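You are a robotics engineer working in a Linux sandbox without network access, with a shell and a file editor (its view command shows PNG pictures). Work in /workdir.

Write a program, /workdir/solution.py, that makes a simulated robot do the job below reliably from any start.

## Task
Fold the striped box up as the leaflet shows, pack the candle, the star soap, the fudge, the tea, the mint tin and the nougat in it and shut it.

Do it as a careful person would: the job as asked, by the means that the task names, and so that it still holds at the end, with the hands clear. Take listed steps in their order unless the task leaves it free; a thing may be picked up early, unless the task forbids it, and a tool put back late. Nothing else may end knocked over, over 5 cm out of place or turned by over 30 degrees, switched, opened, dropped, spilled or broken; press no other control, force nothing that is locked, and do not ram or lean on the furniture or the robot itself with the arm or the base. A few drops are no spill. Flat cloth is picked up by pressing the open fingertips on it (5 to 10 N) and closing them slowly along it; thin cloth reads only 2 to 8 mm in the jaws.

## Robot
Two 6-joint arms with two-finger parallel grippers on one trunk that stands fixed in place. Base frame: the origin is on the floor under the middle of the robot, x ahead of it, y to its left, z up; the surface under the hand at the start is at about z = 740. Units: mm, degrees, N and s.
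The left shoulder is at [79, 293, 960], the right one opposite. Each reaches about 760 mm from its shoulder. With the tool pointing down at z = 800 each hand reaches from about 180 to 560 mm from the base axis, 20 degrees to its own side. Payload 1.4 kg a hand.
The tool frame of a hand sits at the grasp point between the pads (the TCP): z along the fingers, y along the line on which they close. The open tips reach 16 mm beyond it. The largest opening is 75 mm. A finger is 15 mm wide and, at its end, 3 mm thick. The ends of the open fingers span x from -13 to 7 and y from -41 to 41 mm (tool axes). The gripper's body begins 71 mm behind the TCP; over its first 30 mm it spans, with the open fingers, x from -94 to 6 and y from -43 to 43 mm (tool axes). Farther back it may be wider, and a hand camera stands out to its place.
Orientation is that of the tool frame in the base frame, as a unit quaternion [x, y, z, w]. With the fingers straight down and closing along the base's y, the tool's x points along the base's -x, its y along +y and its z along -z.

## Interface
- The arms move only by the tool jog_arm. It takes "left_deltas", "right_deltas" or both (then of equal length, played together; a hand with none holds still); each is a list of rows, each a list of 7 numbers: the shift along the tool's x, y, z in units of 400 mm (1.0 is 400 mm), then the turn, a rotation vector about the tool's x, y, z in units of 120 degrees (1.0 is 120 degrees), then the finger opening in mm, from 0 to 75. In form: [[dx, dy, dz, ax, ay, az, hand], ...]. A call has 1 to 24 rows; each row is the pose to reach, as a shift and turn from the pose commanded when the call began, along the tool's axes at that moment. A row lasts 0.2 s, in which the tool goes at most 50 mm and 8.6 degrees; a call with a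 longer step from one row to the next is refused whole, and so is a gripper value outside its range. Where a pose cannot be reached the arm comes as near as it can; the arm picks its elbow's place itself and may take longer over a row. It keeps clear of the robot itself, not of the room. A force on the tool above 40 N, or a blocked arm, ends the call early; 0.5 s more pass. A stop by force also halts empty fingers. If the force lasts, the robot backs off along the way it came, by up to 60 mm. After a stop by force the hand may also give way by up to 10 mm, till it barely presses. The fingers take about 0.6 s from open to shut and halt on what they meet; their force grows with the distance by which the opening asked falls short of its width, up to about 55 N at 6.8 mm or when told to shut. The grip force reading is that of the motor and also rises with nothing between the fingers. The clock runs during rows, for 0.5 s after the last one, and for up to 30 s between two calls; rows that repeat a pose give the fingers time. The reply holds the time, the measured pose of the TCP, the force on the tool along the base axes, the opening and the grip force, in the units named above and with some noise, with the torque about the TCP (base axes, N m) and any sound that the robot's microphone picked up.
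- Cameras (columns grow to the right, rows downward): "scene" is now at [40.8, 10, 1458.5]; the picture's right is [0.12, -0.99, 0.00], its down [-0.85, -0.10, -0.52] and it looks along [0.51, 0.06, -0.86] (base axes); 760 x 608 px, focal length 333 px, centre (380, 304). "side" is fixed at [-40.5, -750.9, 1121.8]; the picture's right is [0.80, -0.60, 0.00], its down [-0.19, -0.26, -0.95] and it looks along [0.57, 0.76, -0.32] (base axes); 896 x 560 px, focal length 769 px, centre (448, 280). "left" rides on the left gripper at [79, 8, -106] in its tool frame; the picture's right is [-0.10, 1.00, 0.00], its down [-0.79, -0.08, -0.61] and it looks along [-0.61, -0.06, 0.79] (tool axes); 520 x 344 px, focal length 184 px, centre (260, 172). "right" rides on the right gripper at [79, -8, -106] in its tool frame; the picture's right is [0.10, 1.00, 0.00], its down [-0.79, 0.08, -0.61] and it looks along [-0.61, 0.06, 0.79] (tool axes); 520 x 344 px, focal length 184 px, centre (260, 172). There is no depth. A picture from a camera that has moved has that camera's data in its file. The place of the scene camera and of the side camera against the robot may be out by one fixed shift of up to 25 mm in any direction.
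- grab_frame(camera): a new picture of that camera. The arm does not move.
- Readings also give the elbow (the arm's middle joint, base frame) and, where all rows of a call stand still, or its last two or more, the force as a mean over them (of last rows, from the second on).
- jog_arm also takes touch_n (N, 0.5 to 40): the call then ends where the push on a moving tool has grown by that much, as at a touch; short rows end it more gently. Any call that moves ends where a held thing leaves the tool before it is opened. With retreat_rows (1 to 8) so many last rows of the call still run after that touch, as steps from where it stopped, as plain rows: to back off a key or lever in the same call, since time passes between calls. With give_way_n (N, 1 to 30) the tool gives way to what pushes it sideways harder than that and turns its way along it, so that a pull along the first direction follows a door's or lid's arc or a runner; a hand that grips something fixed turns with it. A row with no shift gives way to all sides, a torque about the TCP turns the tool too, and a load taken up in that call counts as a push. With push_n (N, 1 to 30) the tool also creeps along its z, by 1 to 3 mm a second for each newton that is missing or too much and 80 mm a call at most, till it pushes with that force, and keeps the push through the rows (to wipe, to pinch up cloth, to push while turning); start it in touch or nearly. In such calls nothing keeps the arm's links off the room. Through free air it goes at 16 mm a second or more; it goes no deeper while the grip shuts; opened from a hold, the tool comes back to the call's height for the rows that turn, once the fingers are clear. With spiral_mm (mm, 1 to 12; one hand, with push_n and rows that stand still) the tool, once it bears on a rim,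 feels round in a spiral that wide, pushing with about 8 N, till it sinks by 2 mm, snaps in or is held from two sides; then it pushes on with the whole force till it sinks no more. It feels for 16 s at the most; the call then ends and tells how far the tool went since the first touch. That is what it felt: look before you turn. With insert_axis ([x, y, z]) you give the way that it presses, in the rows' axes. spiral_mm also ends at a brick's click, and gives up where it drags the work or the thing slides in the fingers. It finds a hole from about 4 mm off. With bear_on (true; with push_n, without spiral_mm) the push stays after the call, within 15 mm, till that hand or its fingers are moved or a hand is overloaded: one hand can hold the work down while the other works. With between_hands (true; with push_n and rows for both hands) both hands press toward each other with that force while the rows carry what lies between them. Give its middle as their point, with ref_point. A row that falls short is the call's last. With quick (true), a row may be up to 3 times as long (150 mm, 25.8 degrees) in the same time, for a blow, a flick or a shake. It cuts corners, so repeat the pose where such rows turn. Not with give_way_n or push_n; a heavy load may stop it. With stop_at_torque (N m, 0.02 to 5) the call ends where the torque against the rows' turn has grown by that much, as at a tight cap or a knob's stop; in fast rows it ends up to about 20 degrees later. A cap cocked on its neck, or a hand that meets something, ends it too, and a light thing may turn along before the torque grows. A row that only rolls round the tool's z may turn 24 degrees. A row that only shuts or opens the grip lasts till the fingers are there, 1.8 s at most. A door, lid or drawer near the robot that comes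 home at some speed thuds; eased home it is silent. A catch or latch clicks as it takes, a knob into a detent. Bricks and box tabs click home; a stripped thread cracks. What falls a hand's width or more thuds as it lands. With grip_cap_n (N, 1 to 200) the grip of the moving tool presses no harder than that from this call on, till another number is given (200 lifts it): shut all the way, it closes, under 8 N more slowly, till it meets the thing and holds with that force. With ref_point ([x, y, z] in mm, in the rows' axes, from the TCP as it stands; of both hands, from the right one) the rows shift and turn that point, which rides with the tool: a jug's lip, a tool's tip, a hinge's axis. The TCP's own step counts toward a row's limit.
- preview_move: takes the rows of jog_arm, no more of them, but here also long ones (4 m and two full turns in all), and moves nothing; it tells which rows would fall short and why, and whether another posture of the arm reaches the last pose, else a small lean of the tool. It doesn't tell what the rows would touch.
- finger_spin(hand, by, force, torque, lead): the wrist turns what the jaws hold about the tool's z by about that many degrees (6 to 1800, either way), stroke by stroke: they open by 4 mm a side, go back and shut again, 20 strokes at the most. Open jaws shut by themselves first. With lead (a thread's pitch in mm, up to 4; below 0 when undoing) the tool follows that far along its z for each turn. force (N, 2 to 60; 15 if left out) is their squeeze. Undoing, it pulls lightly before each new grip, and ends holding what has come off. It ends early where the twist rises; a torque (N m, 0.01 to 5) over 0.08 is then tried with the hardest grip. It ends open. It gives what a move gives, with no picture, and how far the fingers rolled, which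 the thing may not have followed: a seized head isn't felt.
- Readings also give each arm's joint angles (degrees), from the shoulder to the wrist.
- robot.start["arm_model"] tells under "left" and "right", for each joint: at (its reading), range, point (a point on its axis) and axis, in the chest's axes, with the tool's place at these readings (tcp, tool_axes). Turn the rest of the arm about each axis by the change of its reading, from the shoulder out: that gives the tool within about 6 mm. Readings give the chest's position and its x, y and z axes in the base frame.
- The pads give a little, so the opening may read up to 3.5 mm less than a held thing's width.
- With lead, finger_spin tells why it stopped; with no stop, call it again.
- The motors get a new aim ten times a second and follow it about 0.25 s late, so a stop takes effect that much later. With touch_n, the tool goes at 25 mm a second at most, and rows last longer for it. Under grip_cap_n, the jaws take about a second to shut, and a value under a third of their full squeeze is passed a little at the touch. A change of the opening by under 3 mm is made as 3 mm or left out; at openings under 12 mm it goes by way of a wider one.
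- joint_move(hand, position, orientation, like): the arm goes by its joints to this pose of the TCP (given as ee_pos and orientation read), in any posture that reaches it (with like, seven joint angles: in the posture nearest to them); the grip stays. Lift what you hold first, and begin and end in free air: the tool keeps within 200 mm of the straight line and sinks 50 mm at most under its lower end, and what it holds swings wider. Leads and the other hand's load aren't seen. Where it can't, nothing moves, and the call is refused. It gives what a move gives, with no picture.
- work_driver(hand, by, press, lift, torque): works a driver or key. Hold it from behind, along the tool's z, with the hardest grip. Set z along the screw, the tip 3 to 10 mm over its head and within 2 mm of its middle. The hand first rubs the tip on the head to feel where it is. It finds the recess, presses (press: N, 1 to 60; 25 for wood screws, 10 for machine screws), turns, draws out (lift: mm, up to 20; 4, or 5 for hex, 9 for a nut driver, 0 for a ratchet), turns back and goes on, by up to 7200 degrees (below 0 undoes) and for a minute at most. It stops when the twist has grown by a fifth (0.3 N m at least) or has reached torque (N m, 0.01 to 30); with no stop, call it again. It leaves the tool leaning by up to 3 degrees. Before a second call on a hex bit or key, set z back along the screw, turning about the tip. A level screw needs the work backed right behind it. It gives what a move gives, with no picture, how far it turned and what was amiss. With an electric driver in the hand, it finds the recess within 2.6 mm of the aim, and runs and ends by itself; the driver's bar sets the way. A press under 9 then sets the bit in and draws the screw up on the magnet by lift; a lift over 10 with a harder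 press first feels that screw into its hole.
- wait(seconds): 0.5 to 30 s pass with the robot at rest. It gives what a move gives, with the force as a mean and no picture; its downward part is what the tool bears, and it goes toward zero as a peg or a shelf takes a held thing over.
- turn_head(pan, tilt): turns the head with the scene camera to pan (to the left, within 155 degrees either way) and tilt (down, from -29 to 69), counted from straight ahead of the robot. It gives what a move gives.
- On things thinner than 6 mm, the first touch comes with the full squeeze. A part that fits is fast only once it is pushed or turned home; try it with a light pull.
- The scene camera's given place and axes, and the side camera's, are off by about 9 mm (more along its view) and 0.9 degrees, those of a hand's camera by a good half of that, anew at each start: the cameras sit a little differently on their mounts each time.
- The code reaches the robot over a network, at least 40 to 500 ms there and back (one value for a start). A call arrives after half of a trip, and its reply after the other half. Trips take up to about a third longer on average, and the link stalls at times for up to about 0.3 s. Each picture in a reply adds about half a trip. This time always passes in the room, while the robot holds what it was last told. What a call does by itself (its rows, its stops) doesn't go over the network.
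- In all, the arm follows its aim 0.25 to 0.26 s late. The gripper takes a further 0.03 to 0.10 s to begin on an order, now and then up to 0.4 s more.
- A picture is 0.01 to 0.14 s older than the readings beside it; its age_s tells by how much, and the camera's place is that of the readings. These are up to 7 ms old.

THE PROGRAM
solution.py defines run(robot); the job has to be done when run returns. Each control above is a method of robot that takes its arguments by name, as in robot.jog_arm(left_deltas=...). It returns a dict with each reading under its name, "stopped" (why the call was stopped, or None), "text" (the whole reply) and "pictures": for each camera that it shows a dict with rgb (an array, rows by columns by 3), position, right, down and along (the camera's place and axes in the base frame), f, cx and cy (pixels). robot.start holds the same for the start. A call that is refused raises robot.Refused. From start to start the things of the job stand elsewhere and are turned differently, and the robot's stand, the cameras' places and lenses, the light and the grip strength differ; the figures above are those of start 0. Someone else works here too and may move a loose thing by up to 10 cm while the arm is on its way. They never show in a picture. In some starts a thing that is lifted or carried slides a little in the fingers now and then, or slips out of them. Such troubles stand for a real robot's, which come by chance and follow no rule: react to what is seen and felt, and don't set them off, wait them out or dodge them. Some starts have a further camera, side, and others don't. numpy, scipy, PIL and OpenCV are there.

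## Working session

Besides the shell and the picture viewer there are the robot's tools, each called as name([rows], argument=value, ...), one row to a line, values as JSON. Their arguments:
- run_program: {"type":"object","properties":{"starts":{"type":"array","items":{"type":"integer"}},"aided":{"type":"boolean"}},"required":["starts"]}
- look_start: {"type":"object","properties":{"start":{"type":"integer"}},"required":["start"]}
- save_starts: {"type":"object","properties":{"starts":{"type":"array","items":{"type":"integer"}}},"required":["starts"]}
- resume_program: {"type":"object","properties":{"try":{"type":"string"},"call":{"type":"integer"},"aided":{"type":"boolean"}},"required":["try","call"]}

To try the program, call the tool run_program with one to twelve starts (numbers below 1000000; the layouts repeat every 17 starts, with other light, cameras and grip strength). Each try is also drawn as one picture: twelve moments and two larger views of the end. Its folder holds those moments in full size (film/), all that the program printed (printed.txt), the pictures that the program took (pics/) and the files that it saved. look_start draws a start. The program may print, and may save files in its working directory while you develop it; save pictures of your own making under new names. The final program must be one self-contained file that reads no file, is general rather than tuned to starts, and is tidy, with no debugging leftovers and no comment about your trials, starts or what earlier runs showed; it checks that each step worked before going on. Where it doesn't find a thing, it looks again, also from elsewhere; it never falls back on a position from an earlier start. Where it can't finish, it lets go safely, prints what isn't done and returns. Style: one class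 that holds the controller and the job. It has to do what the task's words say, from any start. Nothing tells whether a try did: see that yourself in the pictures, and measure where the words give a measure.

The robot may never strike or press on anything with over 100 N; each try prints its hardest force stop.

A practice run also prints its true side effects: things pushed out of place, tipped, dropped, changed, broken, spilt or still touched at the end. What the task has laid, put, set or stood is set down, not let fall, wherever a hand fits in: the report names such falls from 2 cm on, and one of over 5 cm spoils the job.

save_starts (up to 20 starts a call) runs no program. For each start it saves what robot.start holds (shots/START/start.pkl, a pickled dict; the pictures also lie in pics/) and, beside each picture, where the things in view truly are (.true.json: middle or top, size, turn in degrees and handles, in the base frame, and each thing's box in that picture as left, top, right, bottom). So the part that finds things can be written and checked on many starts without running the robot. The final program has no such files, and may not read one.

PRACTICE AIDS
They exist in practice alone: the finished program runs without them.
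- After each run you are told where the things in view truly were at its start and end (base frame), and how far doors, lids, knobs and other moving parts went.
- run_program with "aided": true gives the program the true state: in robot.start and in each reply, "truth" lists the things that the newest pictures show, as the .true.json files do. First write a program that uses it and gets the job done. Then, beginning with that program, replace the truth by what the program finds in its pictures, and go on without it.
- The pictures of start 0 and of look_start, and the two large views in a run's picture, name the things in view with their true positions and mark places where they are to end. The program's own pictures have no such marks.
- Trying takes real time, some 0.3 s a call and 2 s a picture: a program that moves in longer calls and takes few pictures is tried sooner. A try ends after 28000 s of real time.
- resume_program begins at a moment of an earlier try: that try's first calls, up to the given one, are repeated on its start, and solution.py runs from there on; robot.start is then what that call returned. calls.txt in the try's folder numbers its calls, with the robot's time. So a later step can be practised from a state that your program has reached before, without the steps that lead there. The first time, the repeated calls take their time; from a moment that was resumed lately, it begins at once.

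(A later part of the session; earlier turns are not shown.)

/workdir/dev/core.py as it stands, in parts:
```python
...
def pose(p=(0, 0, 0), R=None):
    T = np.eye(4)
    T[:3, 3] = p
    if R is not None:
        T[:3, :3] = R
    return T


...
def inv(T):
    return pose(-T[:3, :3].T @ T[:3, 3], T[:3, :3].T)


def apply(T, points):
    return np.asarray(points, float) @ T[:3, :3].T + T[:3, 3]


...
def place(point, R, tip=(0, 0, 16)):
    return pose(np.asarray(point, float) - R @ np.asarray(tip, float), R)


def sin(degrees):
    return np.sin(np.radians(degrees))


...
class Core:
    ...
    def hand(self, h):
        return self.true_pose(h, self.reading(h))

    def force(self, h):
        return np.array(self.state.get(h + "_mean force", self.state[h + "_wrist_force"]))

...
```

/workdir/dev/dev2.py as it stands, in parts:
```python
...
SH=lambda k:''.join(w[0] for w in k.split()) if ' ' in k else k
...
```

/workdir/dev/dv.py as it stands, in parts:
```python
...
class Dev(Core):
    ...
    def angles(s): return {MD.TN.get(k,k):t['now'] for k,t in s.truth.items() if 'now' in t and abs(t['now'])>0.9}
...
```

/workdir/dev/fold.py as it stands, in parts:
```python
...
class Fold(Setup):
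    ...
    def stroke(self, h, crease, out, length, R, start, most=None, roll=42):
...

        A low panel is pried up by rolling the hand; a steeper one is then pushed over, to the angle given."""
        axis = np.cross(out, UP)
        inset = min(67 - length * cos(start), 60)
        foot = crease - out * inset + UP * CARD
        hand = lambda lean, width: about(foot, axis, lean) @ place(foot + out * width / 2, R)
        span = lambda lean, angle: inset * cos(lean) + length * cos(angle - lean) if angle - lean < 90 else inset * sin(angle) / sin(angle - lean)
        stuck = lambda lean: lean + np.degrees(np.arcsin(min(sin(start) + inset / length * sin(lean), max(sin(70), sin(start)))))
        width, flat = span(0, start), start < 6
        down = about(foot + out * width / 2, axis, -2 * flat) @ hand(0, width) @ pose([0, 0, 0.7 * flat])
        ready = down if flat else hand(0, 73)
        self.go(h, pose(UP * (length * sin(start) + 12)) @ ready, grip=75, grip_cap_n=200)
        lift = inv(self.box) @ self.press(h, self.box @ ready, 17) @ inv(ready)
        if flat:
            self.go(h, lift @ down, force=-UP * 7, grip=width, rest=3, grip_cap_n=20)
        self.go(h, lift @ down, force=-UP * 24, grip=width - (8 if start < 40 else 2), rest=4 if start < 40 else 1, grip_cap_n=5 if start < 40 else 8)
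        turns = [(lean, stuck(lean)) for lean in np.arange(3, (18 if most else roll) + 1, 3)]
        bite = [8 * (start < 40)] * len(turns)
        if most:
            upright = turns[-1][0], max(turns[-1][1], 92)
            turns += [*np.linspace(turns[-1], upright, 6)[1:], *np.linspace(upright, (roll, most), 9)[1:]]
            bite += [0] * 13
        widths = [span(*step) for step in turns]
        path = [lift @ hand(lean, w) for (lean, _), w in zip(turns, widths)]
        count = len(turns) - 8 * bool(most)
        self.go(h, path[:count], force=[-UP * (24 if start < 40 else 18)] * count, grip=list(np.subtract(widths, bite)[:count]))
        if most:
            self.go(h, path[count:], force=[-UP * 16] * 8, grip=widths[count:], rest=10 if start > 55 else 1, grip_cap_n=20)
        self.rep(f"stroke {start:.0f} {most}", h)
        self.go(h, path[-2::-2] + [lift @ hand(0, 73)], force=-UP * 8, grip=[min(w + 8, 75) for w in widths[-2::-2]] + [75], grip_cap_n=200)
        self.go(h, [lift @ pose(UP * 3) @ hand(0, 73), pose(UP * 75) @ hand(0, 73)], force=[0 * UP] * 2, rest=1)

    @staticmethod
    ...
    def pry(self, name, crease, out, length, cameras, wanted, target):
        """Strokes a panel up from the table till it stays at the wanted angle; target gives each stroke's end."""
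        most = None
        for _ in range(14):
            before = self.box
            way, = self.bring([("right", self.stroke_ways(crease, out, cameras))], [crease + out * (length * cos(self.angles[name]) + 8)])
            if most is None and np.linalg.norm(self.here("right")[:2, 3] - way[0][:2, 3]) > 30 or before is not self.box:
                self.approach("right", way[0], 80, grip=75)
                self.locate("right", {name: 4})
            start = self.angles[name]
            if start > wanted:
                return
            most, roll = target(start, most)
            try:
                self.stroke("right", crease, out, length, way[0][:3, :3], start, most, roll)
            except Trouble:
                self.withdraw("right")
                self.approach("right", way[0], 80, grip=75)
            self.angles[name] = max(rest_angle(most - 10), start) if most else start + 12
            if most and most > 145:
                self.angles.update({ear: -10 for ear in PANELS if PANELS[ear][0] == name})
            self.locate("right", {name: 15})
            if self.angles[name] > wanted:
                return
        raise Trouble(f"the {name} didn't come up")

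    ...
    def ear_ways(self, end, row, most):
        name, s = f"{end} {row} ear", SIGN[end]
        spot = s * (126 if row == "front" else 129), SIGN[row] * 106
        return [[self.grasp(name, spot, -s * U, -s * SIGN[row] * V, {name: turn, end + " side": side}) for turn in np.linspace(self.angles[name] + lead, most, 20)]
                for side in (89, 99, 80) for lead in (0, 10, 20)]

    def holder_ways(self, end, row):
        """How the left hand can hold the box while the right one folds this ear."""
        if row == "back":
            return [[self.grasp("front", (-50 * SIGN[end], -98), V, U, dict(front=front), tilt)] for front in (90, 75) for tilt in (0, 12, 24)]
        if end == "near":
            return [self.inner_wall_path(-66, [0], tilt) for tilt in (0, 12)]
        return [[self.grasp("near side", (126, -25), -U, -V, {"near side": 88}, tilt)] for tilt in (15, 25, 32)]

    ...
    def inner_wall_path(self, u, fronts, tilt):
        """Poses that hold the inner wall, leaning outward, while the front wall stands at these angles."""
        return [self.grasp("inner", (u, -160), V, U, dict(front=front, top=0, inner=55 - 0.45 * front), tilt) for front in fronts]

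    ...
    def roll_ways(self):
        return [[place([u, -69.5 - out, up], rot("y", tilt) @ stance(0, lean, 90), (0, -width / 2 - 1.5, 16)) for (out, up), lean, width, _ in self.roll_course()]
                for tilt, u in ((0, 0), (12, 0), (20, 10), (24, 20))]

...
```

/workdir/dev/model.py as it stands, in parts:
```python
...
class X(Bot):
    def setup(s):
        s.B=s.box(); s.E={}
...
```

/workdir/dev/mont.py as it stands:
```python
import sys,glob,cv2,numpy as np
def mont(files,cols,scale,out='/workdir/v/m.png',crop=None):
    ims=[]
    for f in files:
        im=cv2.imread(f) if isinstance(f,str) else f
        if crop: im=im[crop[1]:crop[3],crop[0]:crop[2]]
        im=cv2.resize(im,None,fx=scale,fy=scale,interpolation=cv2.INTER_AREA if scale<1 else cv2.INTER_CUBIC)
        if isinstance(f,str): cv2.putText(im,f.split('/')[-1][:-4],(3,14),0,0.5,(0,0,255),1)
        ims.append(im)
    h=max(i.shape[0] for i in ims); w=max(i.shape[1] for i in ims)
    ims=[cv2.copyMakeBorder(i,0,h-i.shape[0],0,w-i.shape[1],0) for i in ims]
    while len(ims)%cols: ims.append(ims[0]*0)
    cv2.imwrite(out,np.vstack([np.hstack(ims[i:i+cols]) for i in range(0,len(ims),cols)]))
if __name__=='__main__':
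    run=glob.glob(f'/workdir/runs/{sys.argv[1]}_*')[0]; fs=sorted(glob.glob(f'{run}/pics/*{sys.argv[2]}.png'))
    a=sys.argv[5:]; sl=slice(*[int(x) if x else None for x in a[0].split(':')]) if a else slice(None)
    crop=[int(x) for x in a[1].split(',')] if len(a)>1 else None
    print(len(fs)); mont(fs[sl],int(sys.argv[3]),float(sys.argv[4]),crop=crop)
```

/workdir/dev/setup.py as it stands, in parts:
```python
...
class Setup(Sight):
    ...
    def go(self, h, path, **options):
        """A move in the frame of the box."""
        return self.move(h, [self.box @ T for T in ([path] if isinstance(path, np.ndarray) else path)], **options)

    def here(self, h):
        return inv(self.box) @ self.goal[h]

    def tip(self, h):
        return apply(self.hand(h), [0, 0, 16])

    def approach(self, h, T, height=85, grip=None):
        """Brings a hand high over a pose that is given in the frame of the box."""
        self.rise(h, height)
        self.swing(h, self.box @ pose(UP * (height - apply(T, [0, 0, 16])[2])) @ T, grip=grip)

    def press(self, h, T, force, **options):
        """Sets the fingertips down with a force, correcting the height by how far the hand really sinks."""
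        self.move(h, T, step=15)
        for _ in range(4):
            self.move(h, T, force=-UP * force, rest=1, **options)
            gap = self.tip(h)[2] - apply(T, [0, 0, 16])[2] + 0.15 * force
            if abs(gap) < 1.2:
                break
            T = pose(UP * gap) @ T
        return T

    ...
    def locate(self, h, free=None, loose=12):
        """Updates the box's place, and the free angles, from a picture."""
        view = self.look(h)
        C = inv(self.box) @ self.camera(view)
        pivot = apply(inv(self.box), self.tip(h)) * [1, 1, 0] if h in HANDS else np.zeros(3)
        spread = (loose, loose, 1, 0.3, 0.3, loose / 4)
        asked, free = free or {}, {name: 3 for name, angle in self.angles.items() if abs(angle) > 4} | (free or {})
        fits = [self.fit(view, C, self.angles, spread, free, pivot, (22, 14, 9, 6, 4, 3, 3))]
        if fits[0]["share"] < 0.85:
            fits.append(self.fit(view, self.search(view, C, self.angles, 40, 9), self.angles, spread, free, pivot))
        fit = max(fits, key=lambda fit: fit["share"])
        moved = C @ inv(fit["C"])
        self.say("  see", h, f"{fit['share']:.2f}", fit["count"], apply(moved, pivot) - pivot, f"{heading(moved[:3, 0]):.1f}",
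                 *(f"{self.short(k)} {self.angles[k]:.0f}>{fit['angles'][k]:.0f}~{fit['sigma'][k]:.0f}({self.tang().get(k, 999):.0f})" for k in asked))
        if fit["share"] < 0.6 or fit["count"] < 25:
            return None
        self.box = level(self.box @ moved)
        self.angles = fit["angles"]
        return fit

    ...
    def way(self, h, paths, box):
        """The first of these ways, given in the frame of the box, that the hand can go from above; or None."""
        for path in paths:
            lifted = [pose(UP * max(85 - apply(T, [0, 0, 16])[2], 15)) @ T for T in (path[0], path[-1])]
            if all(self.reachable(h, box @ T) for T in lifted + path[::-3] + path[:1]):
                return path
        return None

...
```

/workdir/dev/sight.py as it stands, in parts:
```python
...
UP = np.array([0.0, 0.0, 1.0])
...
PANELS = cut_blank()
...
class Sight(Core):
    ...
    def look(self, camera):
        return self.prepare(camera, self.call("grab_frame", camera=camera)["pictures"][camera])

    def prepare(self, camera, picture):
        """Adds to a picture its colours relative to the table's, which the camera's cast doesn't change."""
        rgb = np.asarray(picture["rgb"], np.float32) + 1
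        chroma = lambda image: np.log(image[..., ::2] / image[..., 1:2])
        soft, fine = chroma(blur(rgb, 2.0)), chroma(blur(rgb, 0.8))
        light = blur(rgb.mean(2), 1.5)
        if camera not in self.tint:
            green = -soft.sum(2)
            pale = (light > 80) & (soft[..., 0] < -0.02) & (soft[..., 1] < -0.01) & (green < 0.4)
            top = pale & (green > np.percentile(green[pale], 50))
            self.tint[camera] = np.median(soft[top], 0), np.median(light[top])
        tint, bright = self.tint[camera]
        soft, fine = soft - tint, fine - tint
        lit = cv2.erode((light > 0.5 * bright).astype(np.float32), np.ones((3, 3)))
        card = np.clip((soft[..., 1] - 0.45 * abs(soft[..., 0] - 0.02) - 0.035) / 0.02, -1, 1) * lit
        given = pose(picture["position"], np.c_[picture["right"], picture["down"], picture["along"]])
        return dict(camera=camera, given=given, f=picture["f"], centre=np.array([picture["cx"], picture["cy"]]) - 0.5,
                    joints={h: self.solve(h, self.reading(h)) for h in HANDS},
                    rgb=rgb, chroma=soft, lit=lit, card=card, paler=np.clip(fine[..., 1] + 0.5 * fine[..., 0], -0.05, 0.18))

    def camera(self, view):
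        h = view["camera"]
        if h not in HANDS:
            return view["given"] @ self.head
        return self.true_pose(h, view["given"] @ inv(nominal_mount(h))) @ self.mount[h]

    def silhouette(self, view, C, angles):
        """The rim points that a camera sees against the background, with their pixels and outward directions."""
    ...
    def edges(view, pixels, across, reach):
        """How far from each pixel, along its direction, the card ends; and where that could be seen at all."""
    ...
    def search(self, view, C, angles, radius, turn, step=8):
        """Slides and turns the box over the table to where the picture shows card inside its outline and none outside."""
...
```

```bash
cd /workdir; cat > dev/lg.py <<'EOF_PY'
import sys,pickle,glob; sys.path.insert(0,'/workdir/dev')
from fold import *
from dev2 import SH
def load(run):
    log,info=pickle.load(open(glob.glob(f'/workdir/runs/{run}*')[0]+'/log.pkl','rb'))
    b=Fold.__new__(Fold); b.__dict__.update(info); b.say=lambda *a:print(*a); b.short=SH
    return log,b
if __name__=='__main__':
    log,b=load(sys.argv[1]); lo,hi=map(int,sys.argv[2].split(':')); hs=sys.argv[3:] or ['right']
    for e in log:
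        if lo<=e['n']<=hi:
            b.state=s=e['state']; o=[]
            for h in hs:
                T=inv(e['box'])@b.hand(h)
                o+=[h[0],apply(T,[0,0,16]).round(1),'z',T[:3,2].round(2).tolist(),'F',(e['box'][:3,:3].T@np.array(s[h+'_wrist_force'])).round(),'w',s[h+'_width'],s[h+'_grasp_force']]
            print(e['n'],e['name'][:4],*o,' '.join(f'{SH(k)}={v:.0f}' for k,v in e['ang'].items() if abs(v)>1.5),e['tb'] and (e['tb']['centre'],e['tb']['yaw']),(s['stopped'] or '')[:30])
EOF_PY
python3 dev/lg.py 041_start12 110:117; python3 dev/lg.py 041_start13 109:116;  python3 dev/lg.py 041_start13 203:208; python3 dev/lg.py 041_start13 256:262 left right; grep -a "^260\|^ *260" runs/041_start13/calls.txt | cut -c1-200
```

```text
110 grab r [-73.9   1.4  66.8] z [0.04, 0.0, -1.0] F [-1.  0. -1.] w 74.9 0.0 ffe=-4 fs=82 fbe=-4 ([366.0, -197.0, 741.0], -179.0) 
111 jog_ r [-64.5   0.4  55.2] z [0.05, 0.0, -1.0] F [-4. -1. -1.] w 74.9 0.0 ffe=-4 fs=82 fbe=-4 ([366.0, -197.0, 741.0], -179.0) 
112 jog_ r [-63.    1.2  -0. ] z [0.04, 0.02, -1.0] F [ 2. -0. 17.] w 74.9 0.0 ffe=-4 fs=82 fbe=-4 ([366.0, -197.0, 741.0], -179.0) 
113 jog_ r [-59.2   2.2  -4.1] z [0.05, 0.01, -1.0] F [-0. -2. 29.] w 74.9 0.1 ffe=-4 fs=82 fbe=-4 ([366.0, -197.0, 741.0], -179.0) 
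114 jog_ r [-58.1   2.7  -6.1] z [0.05, 0.02, -1.0] F [ 3. -1. 29.] w 74.9 0.1 ffe=-4 fs=82 fbe=-4 ([366.0, -197.0, 741.0], -179.0) 
115 jog_ r [-58.2   3.1  -6.6] z [0.05, 0.02, -1.0] F [ 6. -1. 32.] w 74.5 0.1 ffe=-4 fs=82 fbe=-4 ([366.0, -197.0, 741.0], -179.0) 
116 jog_ r [-60.    2.1   0.3] z [0.04, 0.02, -1.0] F [-3. -3. 17.] w 66.2 8.7 ffe=-4 fs=92 fbe=-4 ([367.0, -197.0, 741.0], -179.0) stopped in row 2 (right hand):
117 join r [-60.9   1.9   1.9] z [0.03, 0.01, -1.0] F [-5. -2.  4.] w 66.2 8.5 ffe=-4 fs=93 fbe=-4 ([367.0, -197.0, 741.0], -179.0) 
109 grab r [-74.5   2.8  67.1] z [0.03, 0.0, -1.0] F [-0. -2. -2.] w 73.0 0.0 fs=81 ([299.0, -191.0, 741.0], 179.0) 
110 jog_ r [-65.8   2.7  57.8] z [0.04, 0.0, -1.0] F [-2. -1. -0.] w 73.0 0.1 fs=81 ([299.0, -191.0, 741.0], 179.0) 
111 jog_ r [-62.1   2.7  -0.1] z [0.03, 0.01, -1.0] F [ 1.  0. 18.] w 72.8 0.1 fs=81 ([299.0, -191.0, 741.0], 179.0) 
112 jog_ r [-59.3   3.9  -1.9] z [0.04, 0.01, -1.0] F [-3. -2. 28.] w 72.9 0.1 fs=81 ([299.0, -191.0, 741.0], 179.0) 
113 jog_ r [-54.5   3.5  -4.7] z [0.05, 0.01, -1.0] F [-4. -1. 31.] w 65.2 4.9 fs=88 ([301.0, -191.0, 741.0], 179.0) 
114 jog_ r [-52.3   3.8   6.1] z [-0.26, 0.01, -0.97] F [ 1. -0. 30.] w 64.0 0.1 fs=104 ([301.0, -191.0, 741.0], 179.0) 
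115 jog_ r [-52.1   4.4  13.8] z [-0.45, 0.02, -0.89] F [ 5. -1. 13.] w 46.9 0.1 ffe=-2 fs=134 ([303.0, -192.0, 741.0], 179.0) stopped in row 5 (right hand):
116 join r [-52.6   4.1  15. ] z [-0.45, 0.02, -0.89] F [ 2. -0.  4.] w 47.1 0.4 ffe=-2 fs=134 ([304.0, -192.0, 741.0], 179.0) 
203 jog_ r [71.4 -1.7 55.8] z [-0.03, -0.02, -1.0] F [3. 1. 0.] w 75.0 0.0 ns=74 ffe=-2 fbe=-2 fs=80 ([387.0, -203.0, 741.0], 177.0) 
204 jog_ r [69.  -3.   0.8] z [-0.02, -0.01, -1.0] F [ 0. -2. 25.] w 74.8 0.0 ns=74 ffe=-2 fbe=-2 fs=80 ([387.0, -203.0, 741.0], 177.0) 
205 jog_ r [73.7 -1.5 -3. ] z [-0.0, -0.01, -1.0] F [-2. -3. 31.] w 74.7 0.0 ns=74 ffe=-2 fbe=-2 fs=80 ([387.0, -203.0, 741.0], 177.0) 
206 jog_ r [74.1 -1.  -3.6] z [-0.0, -0.0, -1.0] F [-1. -2. 37.] w 74.7 0.1 ns=74 ffe=-2 fbe=-2 fs=80 ([387.0, -203.0, 741.0], 177.0) 
207 jog_ r [69.3 -2.5  1.2] z [-0.02, -0.0, -1.0] F [-3. -2. 18.] w 72.1 0.0 ns=75 ffe=-2 fbe=-2 fs=80 ([385.0, -204.0, 741.0], 177.0) stopped in row 2 (right hand):
208 join r [68.4 -2.8  2.1] z [-0.03, -0.0, -1.0] F [-2. -0.  4.] w 72.3 0.0 ns=74 ffe=-2 fbe=-2 fs=80 ([385.0, -204.0, 741.0], 177.0) 
256 jog_ l [ -64.6 -142.5   31.4] z [-0.0, 0.6, -0.8] F [ 0. -1.  1.] w 1.8 13.2 r [63.6 92.8 97.3] z [-0.0, 0.04, -1.0] F [-1.  0. -0.] w 73.2 0.1 inner=51 ns=74 ffe=-2 fbe=-2 fs=80 ([386.0, -206.0, 741.0], 177.0) 
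257 jog_ l [ -64.5 -142.8   31.3] z [-0.0, 0.6, -0.8] F [3. 0. 3.] w 1.8 14.0 r [ 99.4 -98.2  69.3] z [-0.02, 0.03, -1.0] F [2. 2. 0.] w 40.2 0.0 inner=51 ns=74 ffe=-2 fbe=-2 fs=80 ([386.0, -206.0, 741.0], 177.0) 
258 jog_ l [ -64.5 -142.8   31.3] z [-0.0, 0.6, -0.8] F [ 1. -1.  2.] w 1.8 13.8 r [ 98.7 -96.   30.4] z [-0.03, 0.03, -1.0] F [-0. -0.  1.] w 40.2 0.1 inner=51 ns=74 ffe=-2 fbe=-2 fs=80 ([386.0, -206.0, 741.0], 177.0) 
259 jog_ l [ -63.5 -142.9   31.3] z [0.01, 0.6, -0.8] F [1. 0. 2.] w 1.8 13.7 r [ 90.2 -97.9  31.1] z [-0.05, 0.03, -1.0] F [-1. -0.  3.] w 1.3 25.1 nfe=-12 front=2 inner=50 ns=86 ffe=-2 fbe=-2 fs=80 ([384.0, -205.0, 744.0], 177.0) 
260 jog_ l [ -64.2 -144.3   27.8] z [-0.01, 0.58, -0.81] F [ 1. -0.  0.] w 0.0 26.0 r [ 58.  -68.3  32.6] z [-0.02, 0.03, -1.0] F [2. 2. 1.] w 1.1 56.7 nfe=7 inner=31 ns=88 ffe=-2 fbe=-2 fs=80 ([233.0, -238.0, 742.0], 104.0) stopped in row 23 (right hand)
261 jog_ l [ -64.3 -144.3   27.8] z [-0.01, 0.58, -0.81] F [-0. -0. -0.] w 0.0 25.0 r [ 72.4 -38.5  35.1] z [-0.02, 0.01, -1.0] F [-1. -1. -0.] w 1.3 24.5 nfe=55 inner=31 ns=90 ffe=-2 fbe=-2 fs=79 ([212.0, -214.0, 743.0], 91.0) 
262 jog_ l [ -64.3 -144.3   27.8] z [-0.01, 0.58, -0.81] F [1. 0. 0.] w 0.0 25.4 r [ 72.4 -38.4  35.2] z [-0.02, 0.01, -1.0] F [-2. -1. -1.] w 1.3 24.3 nfe=55 inner=31 ns=90 ffe=-2 fbe=-2 fs=79 ([212.0, -214.0, 743.0], 91.0) 
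260 501.8 s jog_arm
```

```bash
cd /workdir; cat > dev/ov.py <<'EOF_PY'
from lg import *
from mont import mont
def overlay(b,view,C,angles):
    im=np.ascontiguousarray(view['rgb'][...,::-1].clip(0,255).astype(np.uint8)); im=cv2.resize(im,None,fx=1.5,fy=1.5)
    names,points,pixels,across,placed=b.silhouette(view,C,angles)
    if len(points):
        shift,found,op=b.edges(view,pixels,across,3)
        for p,s,f,o in zip(pixels,shift,found,op):
            cv2.circle(im,(p*1.5+.5).astype(int),2,(255,0,0) if not o else (0,160,0) if f and abs(s)<1.5 else (0,0,255),-1)
    return im
def views(run,ns=None):
    log,b=load(run); b.tang=lambda:{}
    for i,e in enumerate(log):
        if e['pic'] and e['name']=='grab_frame' and (ns is None or e['n'] in ns):
            b.state=e['state']; b.box=e['box']; b.angles=dict(e['angles']); cam=next(iter(e['pic']))
            yield b,e,b.prepare(cam,e['pic'][cam]),log[min(i+1,len(log)-1)]
if __name__=='__main__':
    ims=[]
    for spec in sys.argv[1:]:
        run,ns=spec.split(':')
        for b,e,view,nx in views(run,[int(n) for n in ns.split(',')]):
            ims.append(cv2.putText(overlay(b,view,inv(nx['box'])@b.camera(view),nx['angles']),f"{run} {e['n']}",(5,20),0,0.7,(0,0,255),2))
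    mont(ims,2,1)
EOF_PY
cd dev; python3 ov.py 041_start12:110,121 041_start13:120,212
```

```text
(no output)
```

View /workdir/v/m.png

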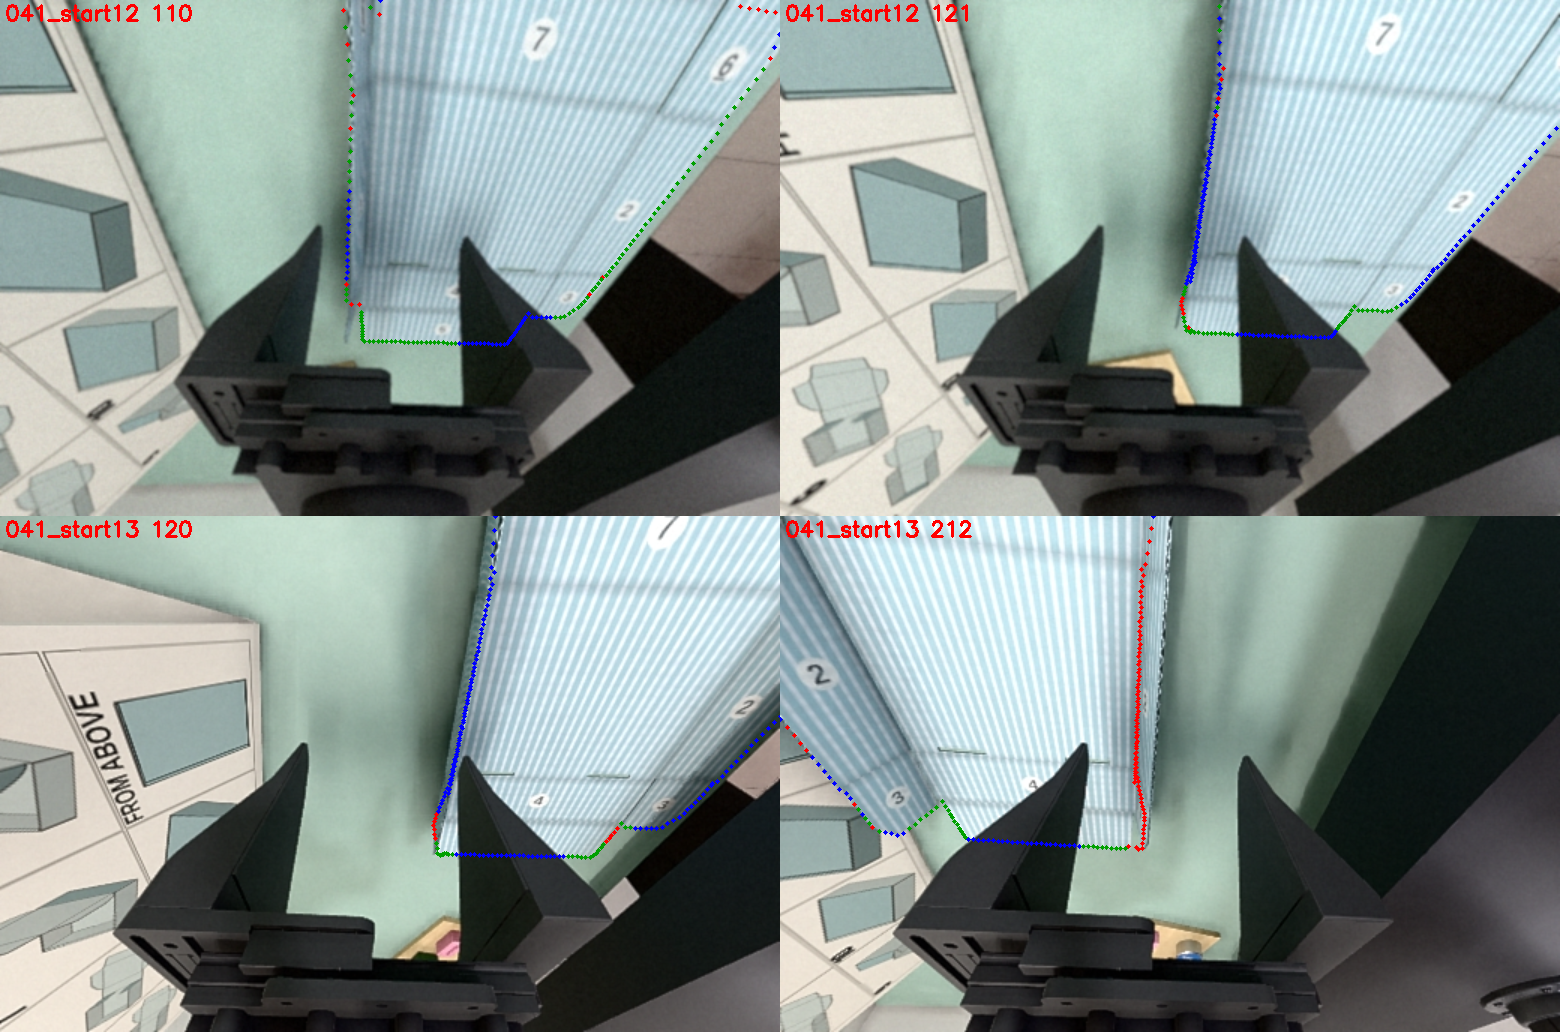

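```bash
cd /workdir; cat > dev/st.py <<'EOF_PY'
import sys,pickle,glob; sys.path.insert(0,'/workdir/dev')
from fold import *
np.set_printoptions(precision=1,suppress=True,linewidth=200)
def state(spec,cls=Fold):
    b=cls.__new__(cls); b.__dict__.update(pickle.load(open(glob.glob('/workdir/runs/%s/%s.state'%tuple(spec.split(':')))[0],'rb'))); b.say=print; return b
def region(b,h,paths,xs=range(460,299,-20),ys=range(-60,-281,-20),yaw=180):
    for x in xs:
        print(x,' '.join(next((str(i) for i,p in enumerate(paths) if b.way(h,[p],pose([x,y,TABLE],rot('z',yaw))) is not None),'.').rjust(3) for y in ys))
    print('   ',' '.join(str(-y).rjust(3) for y in ys))
EOF_PY
cd dev; python3 - <<'EOF_PY'
from st import *
b=state('041_start12:d')
print('far holder'); region(b,'left',b.holder_ways('far','front'))
print('far ear'); region(b,'right',b.ear_ways('far','front',142))
print('roll'); region(b,'left',b.roll_ways())
print('far holder U'); region(b,'left',[b.inner_wall_path(u,[0],t) for u,t in ((66,22),(66,12),(66,0))])
EOF_PY
```

```text
far holder
460   .   .   .   .   .   .   .   .   .   .   .   .
440   .   .   .   .   .   .   .   .   .   .   .   .
420   .   .   .   .   .   .   .   .   .   .   .   .
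400   0   .   .   .   .   .   .   .   .   .   .   .
380   0   .   .   .   .   .   .   .   .   .   .   .
360   0   0   .   .   .   .   .   .   .   .   .   .
340   0   0   .   .   .   .   .   .   .   .   .   .
320   .   .   .   .   .   .   .   .   .   .   .   .
300   .   .   .   .   .   .   .   .   .   .   .   .
     60  80 100 120 140 160 180 200 220 240 260 280
far ear
460   .   .   .   .   3   3   3   3   3   3   0   0
440   .   .   4   4   4   3   3   0   0   0   0   0
420   .   4   4   4   4   0   0   0   0   0   0   0
400   5   4   4   1   1   0   0   0   0   0   0   0
380   5   1   1   1   1   0   0   0   0   0   0   0
360   2   1   1   1   1   1   0   0   0   0   0   0
340   2   2   1   1   1   1   0   0   0   0   0   0
320   2   2   2   1   1   1   1   0   0   0   0   0
300   2   2   2   1   1   1   1   0   0   0   0   0
     60  80 100 120 140 160 180 200 220 240 260 280
roll
460   1   1   2   2   2   3   .   .   .   .   .   .
440   1   1   1   2   2   2   3   .   .   .   .   .
420   0   0   1   1   2   2   2   3   .   .   .   .
400   0   0   0   1   1   2   2   3   .   .   .   .
380   0   0   0   0   1   1   2   2   3   .   .   .
360   0   0   0   0   0   1   1   2   3   .   .   .
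340   0   0   0   0   0   0   1   1   2   3   .   .
320   0   0   0   0   0   0   1   1   2   .   .   .
300   0   0   0   0   0   0   0   1   1   .   .   .
     60  80 100 120 140 160 180 200 220 240 260 280
far holder U
460   0   0   0   0   0   0   0   0   0   0   0   0
440   0   0   0   0   0   0   0   0   0   0   0   0
420   0   0   0   0   0   0   0   0   0   0   0   0
400   0   0   0   0   0   0   0   0   0   0   0   0
380   0   0   0   0   0   0   0   0   0   0   0   0
360   1   1   1   1   1   1   1   1   1   1   1   1
340   2   2   2   2   2   2   2   2   2   2   2   2
320   .   .   .   .   .   .   .   .   .   .   .   .
300   .   .   .   .   .   .   .   .   .   .   .   .
     60  80 100 120 140 160 180 200 220 240 260 280
```

```bash
cd /workdir; python3 - <<'EOF_PY'
s=open('dev/fold.py').read()
s=s.replace('{"near side": 88}, tilt)] for tilt in (15, 25, 32)]','{"near side": 88}, -tilt)] for tilt in (15, 25, 33)]')
# gentler pressing in the push-over strokes
s=s.replace('''self.press(h, self.box @ ready, 17) @ inv(ready)''','''self.press(h, self.box @ ready, 0.7 * force) @ inv(ready)''')
s=s.replace('''        width, flat = span(0, start), start < 6
''','''        width, flat, force = span(0, start), start < 6, 24 if start < 40 else 14
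''')
s=s.replace('''force=-UP * 24, grip=width - (8''','''force=-UP * force, grip=width - (8''')
s=s.replace('''force=[-UP * (24 if start < 40 else 18)] * count''','''force=[-UP * force] * count''')
s=s.replace('''force=[-UP * 16] * 8''','''force=[-UP * 14] * 8''')
s=s.replace('''        self.go(h, [lift @ pose(UP * 3) @ hand(0, 73), pose(UP * 75) @ hand(0, 73)], force=[0 * UP] * 2, rest=1)
''','''        self.go(h, [lift @ pose(UP * 3) @ hand(0, 73), pose(UP * 70) @ hand(0, 73), self.lookout(crease, out, R, most or 0)], force=[0 * UP] * 3, rest=1)

    @staticmethod
    def lookout(crease, out, R, angle):
        """From where the hand's camera sees a panel's edge well: a steep panel is seen from farther inside."""
        return place(crease - out * (70 if angle > 100 else 0) + UP * 85, R)
''')
s=s.replace('''                self.approach("right", way[0], 80, grip=75)
                self.locate("right", {name: 4})''','''                self.approach("right", self.lookout(crease, out, way[0][:3, :3], 2 * self.angles[name]), grip=75)
                self.locate("right", {name: 4})''')
s=s.replace('''                self.approach("right", way[0], 80, grip=75)
            self.angles''','''                self.approach("right", self.lookout(crease, out, way[0][:3, :3], most or 0), grip=75)
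            self.angles''')
s=s.replace('''            if most is None and np.linalg.norm(self.here("right")[:2, 3] - way[0][:2, 3]) > 30 or before is not self.box:''','''            if not count or before is not self.box:''')
s=s.replace("for _ in range(14):\n            before","for count in range(14):\n            before")
s=s.replace('''        self.go(h, pose(UP * (length * sin(start) + 12)) @ ready, grip=75, grip_cap_n=200)''','''        self.go(h, [pose(UP * 70) @ ready, pose(UP * (length * sin(start) + 12)) @ ready], grip=75, grip_cap_n=200)''')
open('dev/fold.py','w').write(s)
s=open('dev/setup.py').read()
s=s.replace('''            gap = self.tip(h)[2] - apply(T, [0, 0, 16])[2] + 0.15 * force
''','''            gap = max(self.tip(h)[2] - apply(T, [0, 0, 16])[2] + 0.15 * force, (self.force(h)[2] - force - 7) / 2.3)
''')
s=s.replace('''        fits = [self.fit(view, C, self.angles, spread, free, pivot, (22, 14, 9, 6, 4, 3, 3))]
        if fits[0]["share"] < 0.85:
            fits.append(self.fit(view, self.search(view, C, self.angles, 40, 9), self.angles, spread, free, pivot))
        fit = max(fits, key=lambda fit: fit["share"])
''','''        guesses = [self.angles] + [{**self.angles, name: self.angles[name] + way * doubt} for name, doubt in asked.items() if doubt > 7 for way in (-1, 1)]
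        fits = [self.fit(view, C, angles, spread, free, pivot, (22, 14, 9, 6, 4, 3, 3)) for angles in guesses]
        if max(fit["share"] for fit in fits) < 0.85:
            fits += [self.fit(view, self.search(view, C, angles, 48, 9), angles, spread, free, pivot) for angles in guesses]
        fit = max(fits, key=lambda fit: fit["count"] * fit["share"] ** 2)
''')
open('dev/setup.py','w').write(s)
EOF_PY
cat > dev/ev.py <<'EOF_PY'
from ov import *
import re
def evaluate(runs,quiet=False):
    errs=[]
    for run in runs:
        txt=open(glob.glob(f'/workdir/runs/{run}*')[0]+'/log.txt').read()
        asked={int(m.group(1)):re.findall(r'(\w+) (-?\d+)>',m.group(2)) for m in re.finditer(r'^(\d+) \d+s   see (.*)$',txt,re.M)}
        full={SH(k):k for k in PANELS}; o=[]
        for b,e,view,nx in views(run,[n for n in asked if asked[n]]):
            b.look=lambda h:view; b.say=lambda *a:None; k=full[asked[e['n']][0][0]]
            fit=b.locate(view['camera'],{full[a]:15 for a,_ in asked[e['n']]})
            t=e['ang'].get(k,0); o.append(f"{SH(k)}{t:.0f}:"+(f"{fit['angles'][k]-t:+.0f}/{fit['share']:.2f}/{fit['count']}" if fit else 'X'))
            errs.append(abs(fit['angles'][k]-t) if fit else 20)
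        if not quiet: print(run,' '.join(o))
    print('mean',np.mean(errs).round(2),'bad',(np.array(errs)>4).sum(),len(errs))
if __name__=='__main__': evaluate(sys.argv[1:])
EOF_PY
cd dev; python3 ev.py 041_start12 041_start13 041_start3; sed -i 's/light > 0.5 \* bright/light > 0.35 * bright/' sight.py;  python3 ev.py 041_start12 041_start13 041_start3; python3 - <<'EOF_PY'
from st import *
b=state('041_start12:d')
print('far holder'); region(b,'left',b.holder_ways('far','front'))
EOF_PY
```

```text
041_start12 fs0:-2/0.99/126 fs20:-2/1.00/125 fs32:-1/0.99/122 fs69:-0/0.98/108 fs69:-1/0.97/99 fs82:-3/0.87/97 fs82:+13/0.83/66 ns0:+2/0.88/107 ns3:+1/0.92/109 ns15:+2/0.91/90 ns28:+4/0.87/81 ns63:+1/0.90/85 ns78:+2/0.81/88 ns85:+1/0.92/103 ns88:+1/0.91/91 inner-0:+2/0.97/106 inner8:+3/0.91/71 inner20:-2/0.94/73 inner39:-0/0.96/75 inner49:+0/0.96/78 nfe81:+3/0.91/99
041_start13 fs0:-2/1.00/122 fs21:-1/0.99/118 fs32:+0/1.00/119 fs68:+1/1.00/111 fs68:+1/0.97/98 fs81:+0/0.94/108 fs81:+9/0.79/67 ns0:-3/0.96/93 ns2:-1/0.99/91 ns16:-1/0.97/81 ns26:-0/0.95/90 ns32:+0/0.95/86 ns32:+1/0.95/86 ns63:+0/0.97/84 ns74:+1/0.86/72 ns74:+1/0.77/56 inner-0:X inner10:X inner21:X inner31:X inner41:+16/0.71/63 nfe12:X
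041_start3 ns0:-2/0.97/112 ns19:-1/1.00/99 ns30:+0/1.00/98 ns48:+0/0.99/97 ns64:+1/1.00/100 ns64:+3/1.00/82 ns78:+3/0.91/87 ns78:-3/0.95/59 fs0:-3/0.71/93 fs15:-4/0.70/89 fs27:-1/0.71/90 fs46:-0/0.66/85 fs66:-0/0.69/84 fs79:+24/0.61/88 fs86:-1/0.65/60 fs91:X inner-0:X inner12:X inner22:X inner37:X inner44:X nfe81:+3/0.83/101
mean 5.44 bad 16 65
041_start12 fs0:-2/0.99/127 fs20:-2/1.00/125 fs32:-1/0.99/122 fs69:-0/0.97/116 fs69:+0/0.97/114 fs82:-1/0.92/107 fs82:+41/0.85/121 ns0:+3/0.88/108 ns3:+2/0.92/109 ns15:+2/0.90/105 ns28:+2/0.87/101 ns63:+2/0.92/106 ns78:+2/0.82/103 ns85:+1/0.90/115 ns88:+1/0.92/114 inner-0:+1/0.83/149 inner8:+4/0.79/125 inner20:-0/0.75/124 inner39:-1/0.79/122 inner49:-1/0.84/140 nfe81:+5/0.93/145
041_start13 fs0:-2/1.00/123 fs21:-1/0.99/119 fs32:+0/1.00/120 fs68:+1/1.00/116 fs68:+1/0.98/113 fs81:-0/0.95/119 fs81:+3/0.73/98 ns0:-2/0.96/93 ns2:-1/0.99/91 ns16:-2/0.96/87 ns26:-0/0.95/90 ns32:+1/0.97/93 ns32:+1/0.95/91 ns63:+1/0.97/87 ns74:+1/0.86/85 ns74:+1/0.79/74 inner-0:+17/0.69/113 inner10:+15/0.63/107 inner21:+16/0.69/88 inner31:+15/0.71/97 inner41:+19/0.71/113 nfe12:X
041_start3 ns0:-2/0.98/113 ns19:-1/1.00/109 ns30:+1/1.00/111 ns48:+1/1.00/112 ns64:+1/1.00/111 ns64:+2/1.00/107 ns78:+3/0.89/107 ns78:+34/0.92/136 fs0:-3/0.71/93 fs15:-3/0.70/89 fs27:-1/0.71/90 fs46:-0/0.67/86 fs66:-0/0.71/93 fs79:+24/0.62/104 fs86:X fs91:X inner-0:X inner12:X inner22:X inner37:X inner44:X nfe81:+3/0.85/138
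mean 6.32 bad 17 65
far holder
460   0   0   0   0   0   0   1   1   2   2   .   .
440   0   0   0   0   0   0   1   1   1   2   2   .
420   0   0   0   0   0   0   0   1   1   2   2   .
400   0   0   0   0   0   0   0   0   1   1   2   2
380   0   0   0   0   0   0   0   0   1   1   2   2
360   0   0   0   0   0   0   0   0   0   1   1   2
340   0   0   0   0   0   0   0   0   0   1   1   2
320   0   0   0   0   0   0   0   0   0   1   1   1
300   .   .   .   .   .   .   .   .   .   .   .   .
     60  80 100 120 140 160 180 200 220 240 260 280
```

```bash
cd /workdir; ls; ls dev; wc -l dev/*.py; cat solution.py
```

```text
dev
pics
runs
shots
solution.py
start0
state
v
__pycache__
cal0.py
cal1.py
cal2.py
cal3.py
cal4.py
cals.pkl
core.py
dev2.py
dv.py
ev.py
fold.py
fold_old.txt
lg.py
lib.py
model.py
mont.py
off.py
ov.py
setup.py
setup_old.txt
sight.py
st.py
   26 dev/cal0.py
   27 dev/cal1.py
   31 dev/cal2.py
   57 dev/cal3.py
   61 dev/cal4.py
  243 dev/core.py
   44 dev/dev2.py
   46 dev/dv.py
   16 dev/ev.py
  198 dev/fold.py
   16 dev/lg.py
  110 dev/lib.py
   84 dev/model.py
   18 dev/mont.py
   23 dev/off.py
   23 dev/ov.py
  317 dev/setup.py
  307 dev/sight.py
    9 dev/st.py
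 1656 total
import sys; sys.path.insert(0,'/workdir/dev')
from dev2 import *
from fold import *
def job(b):
    b.keep('0')
    first=b.prepare_work(); b.first=first; b.keep('a')
    b.raise_side(first); b.raise_side('near' if first=='far' else 'far'); b.keep('c')
    b.bend_inner_wall(); b.keep('d')
    for end in 'near','far': b.fold_ear(end,'front',84,70)
    b.keep('e'); b.roll=b.lift_front_wall(); b.keep('f'); b.roll_inner_wall(b.roll); b.keep('g')
    b.move('left',b.goal['left'],grip=0,rest=5,grip_cap_n=30); b.look('left'); b.rep('squeezed','left')
    b.move('left',b.goal['left'],grip=0,rest=5,grip_cap_n=200); b.look('left'); b.look('scene'); b.rep('squeezed','left')
run=runner(Fold,job)
```

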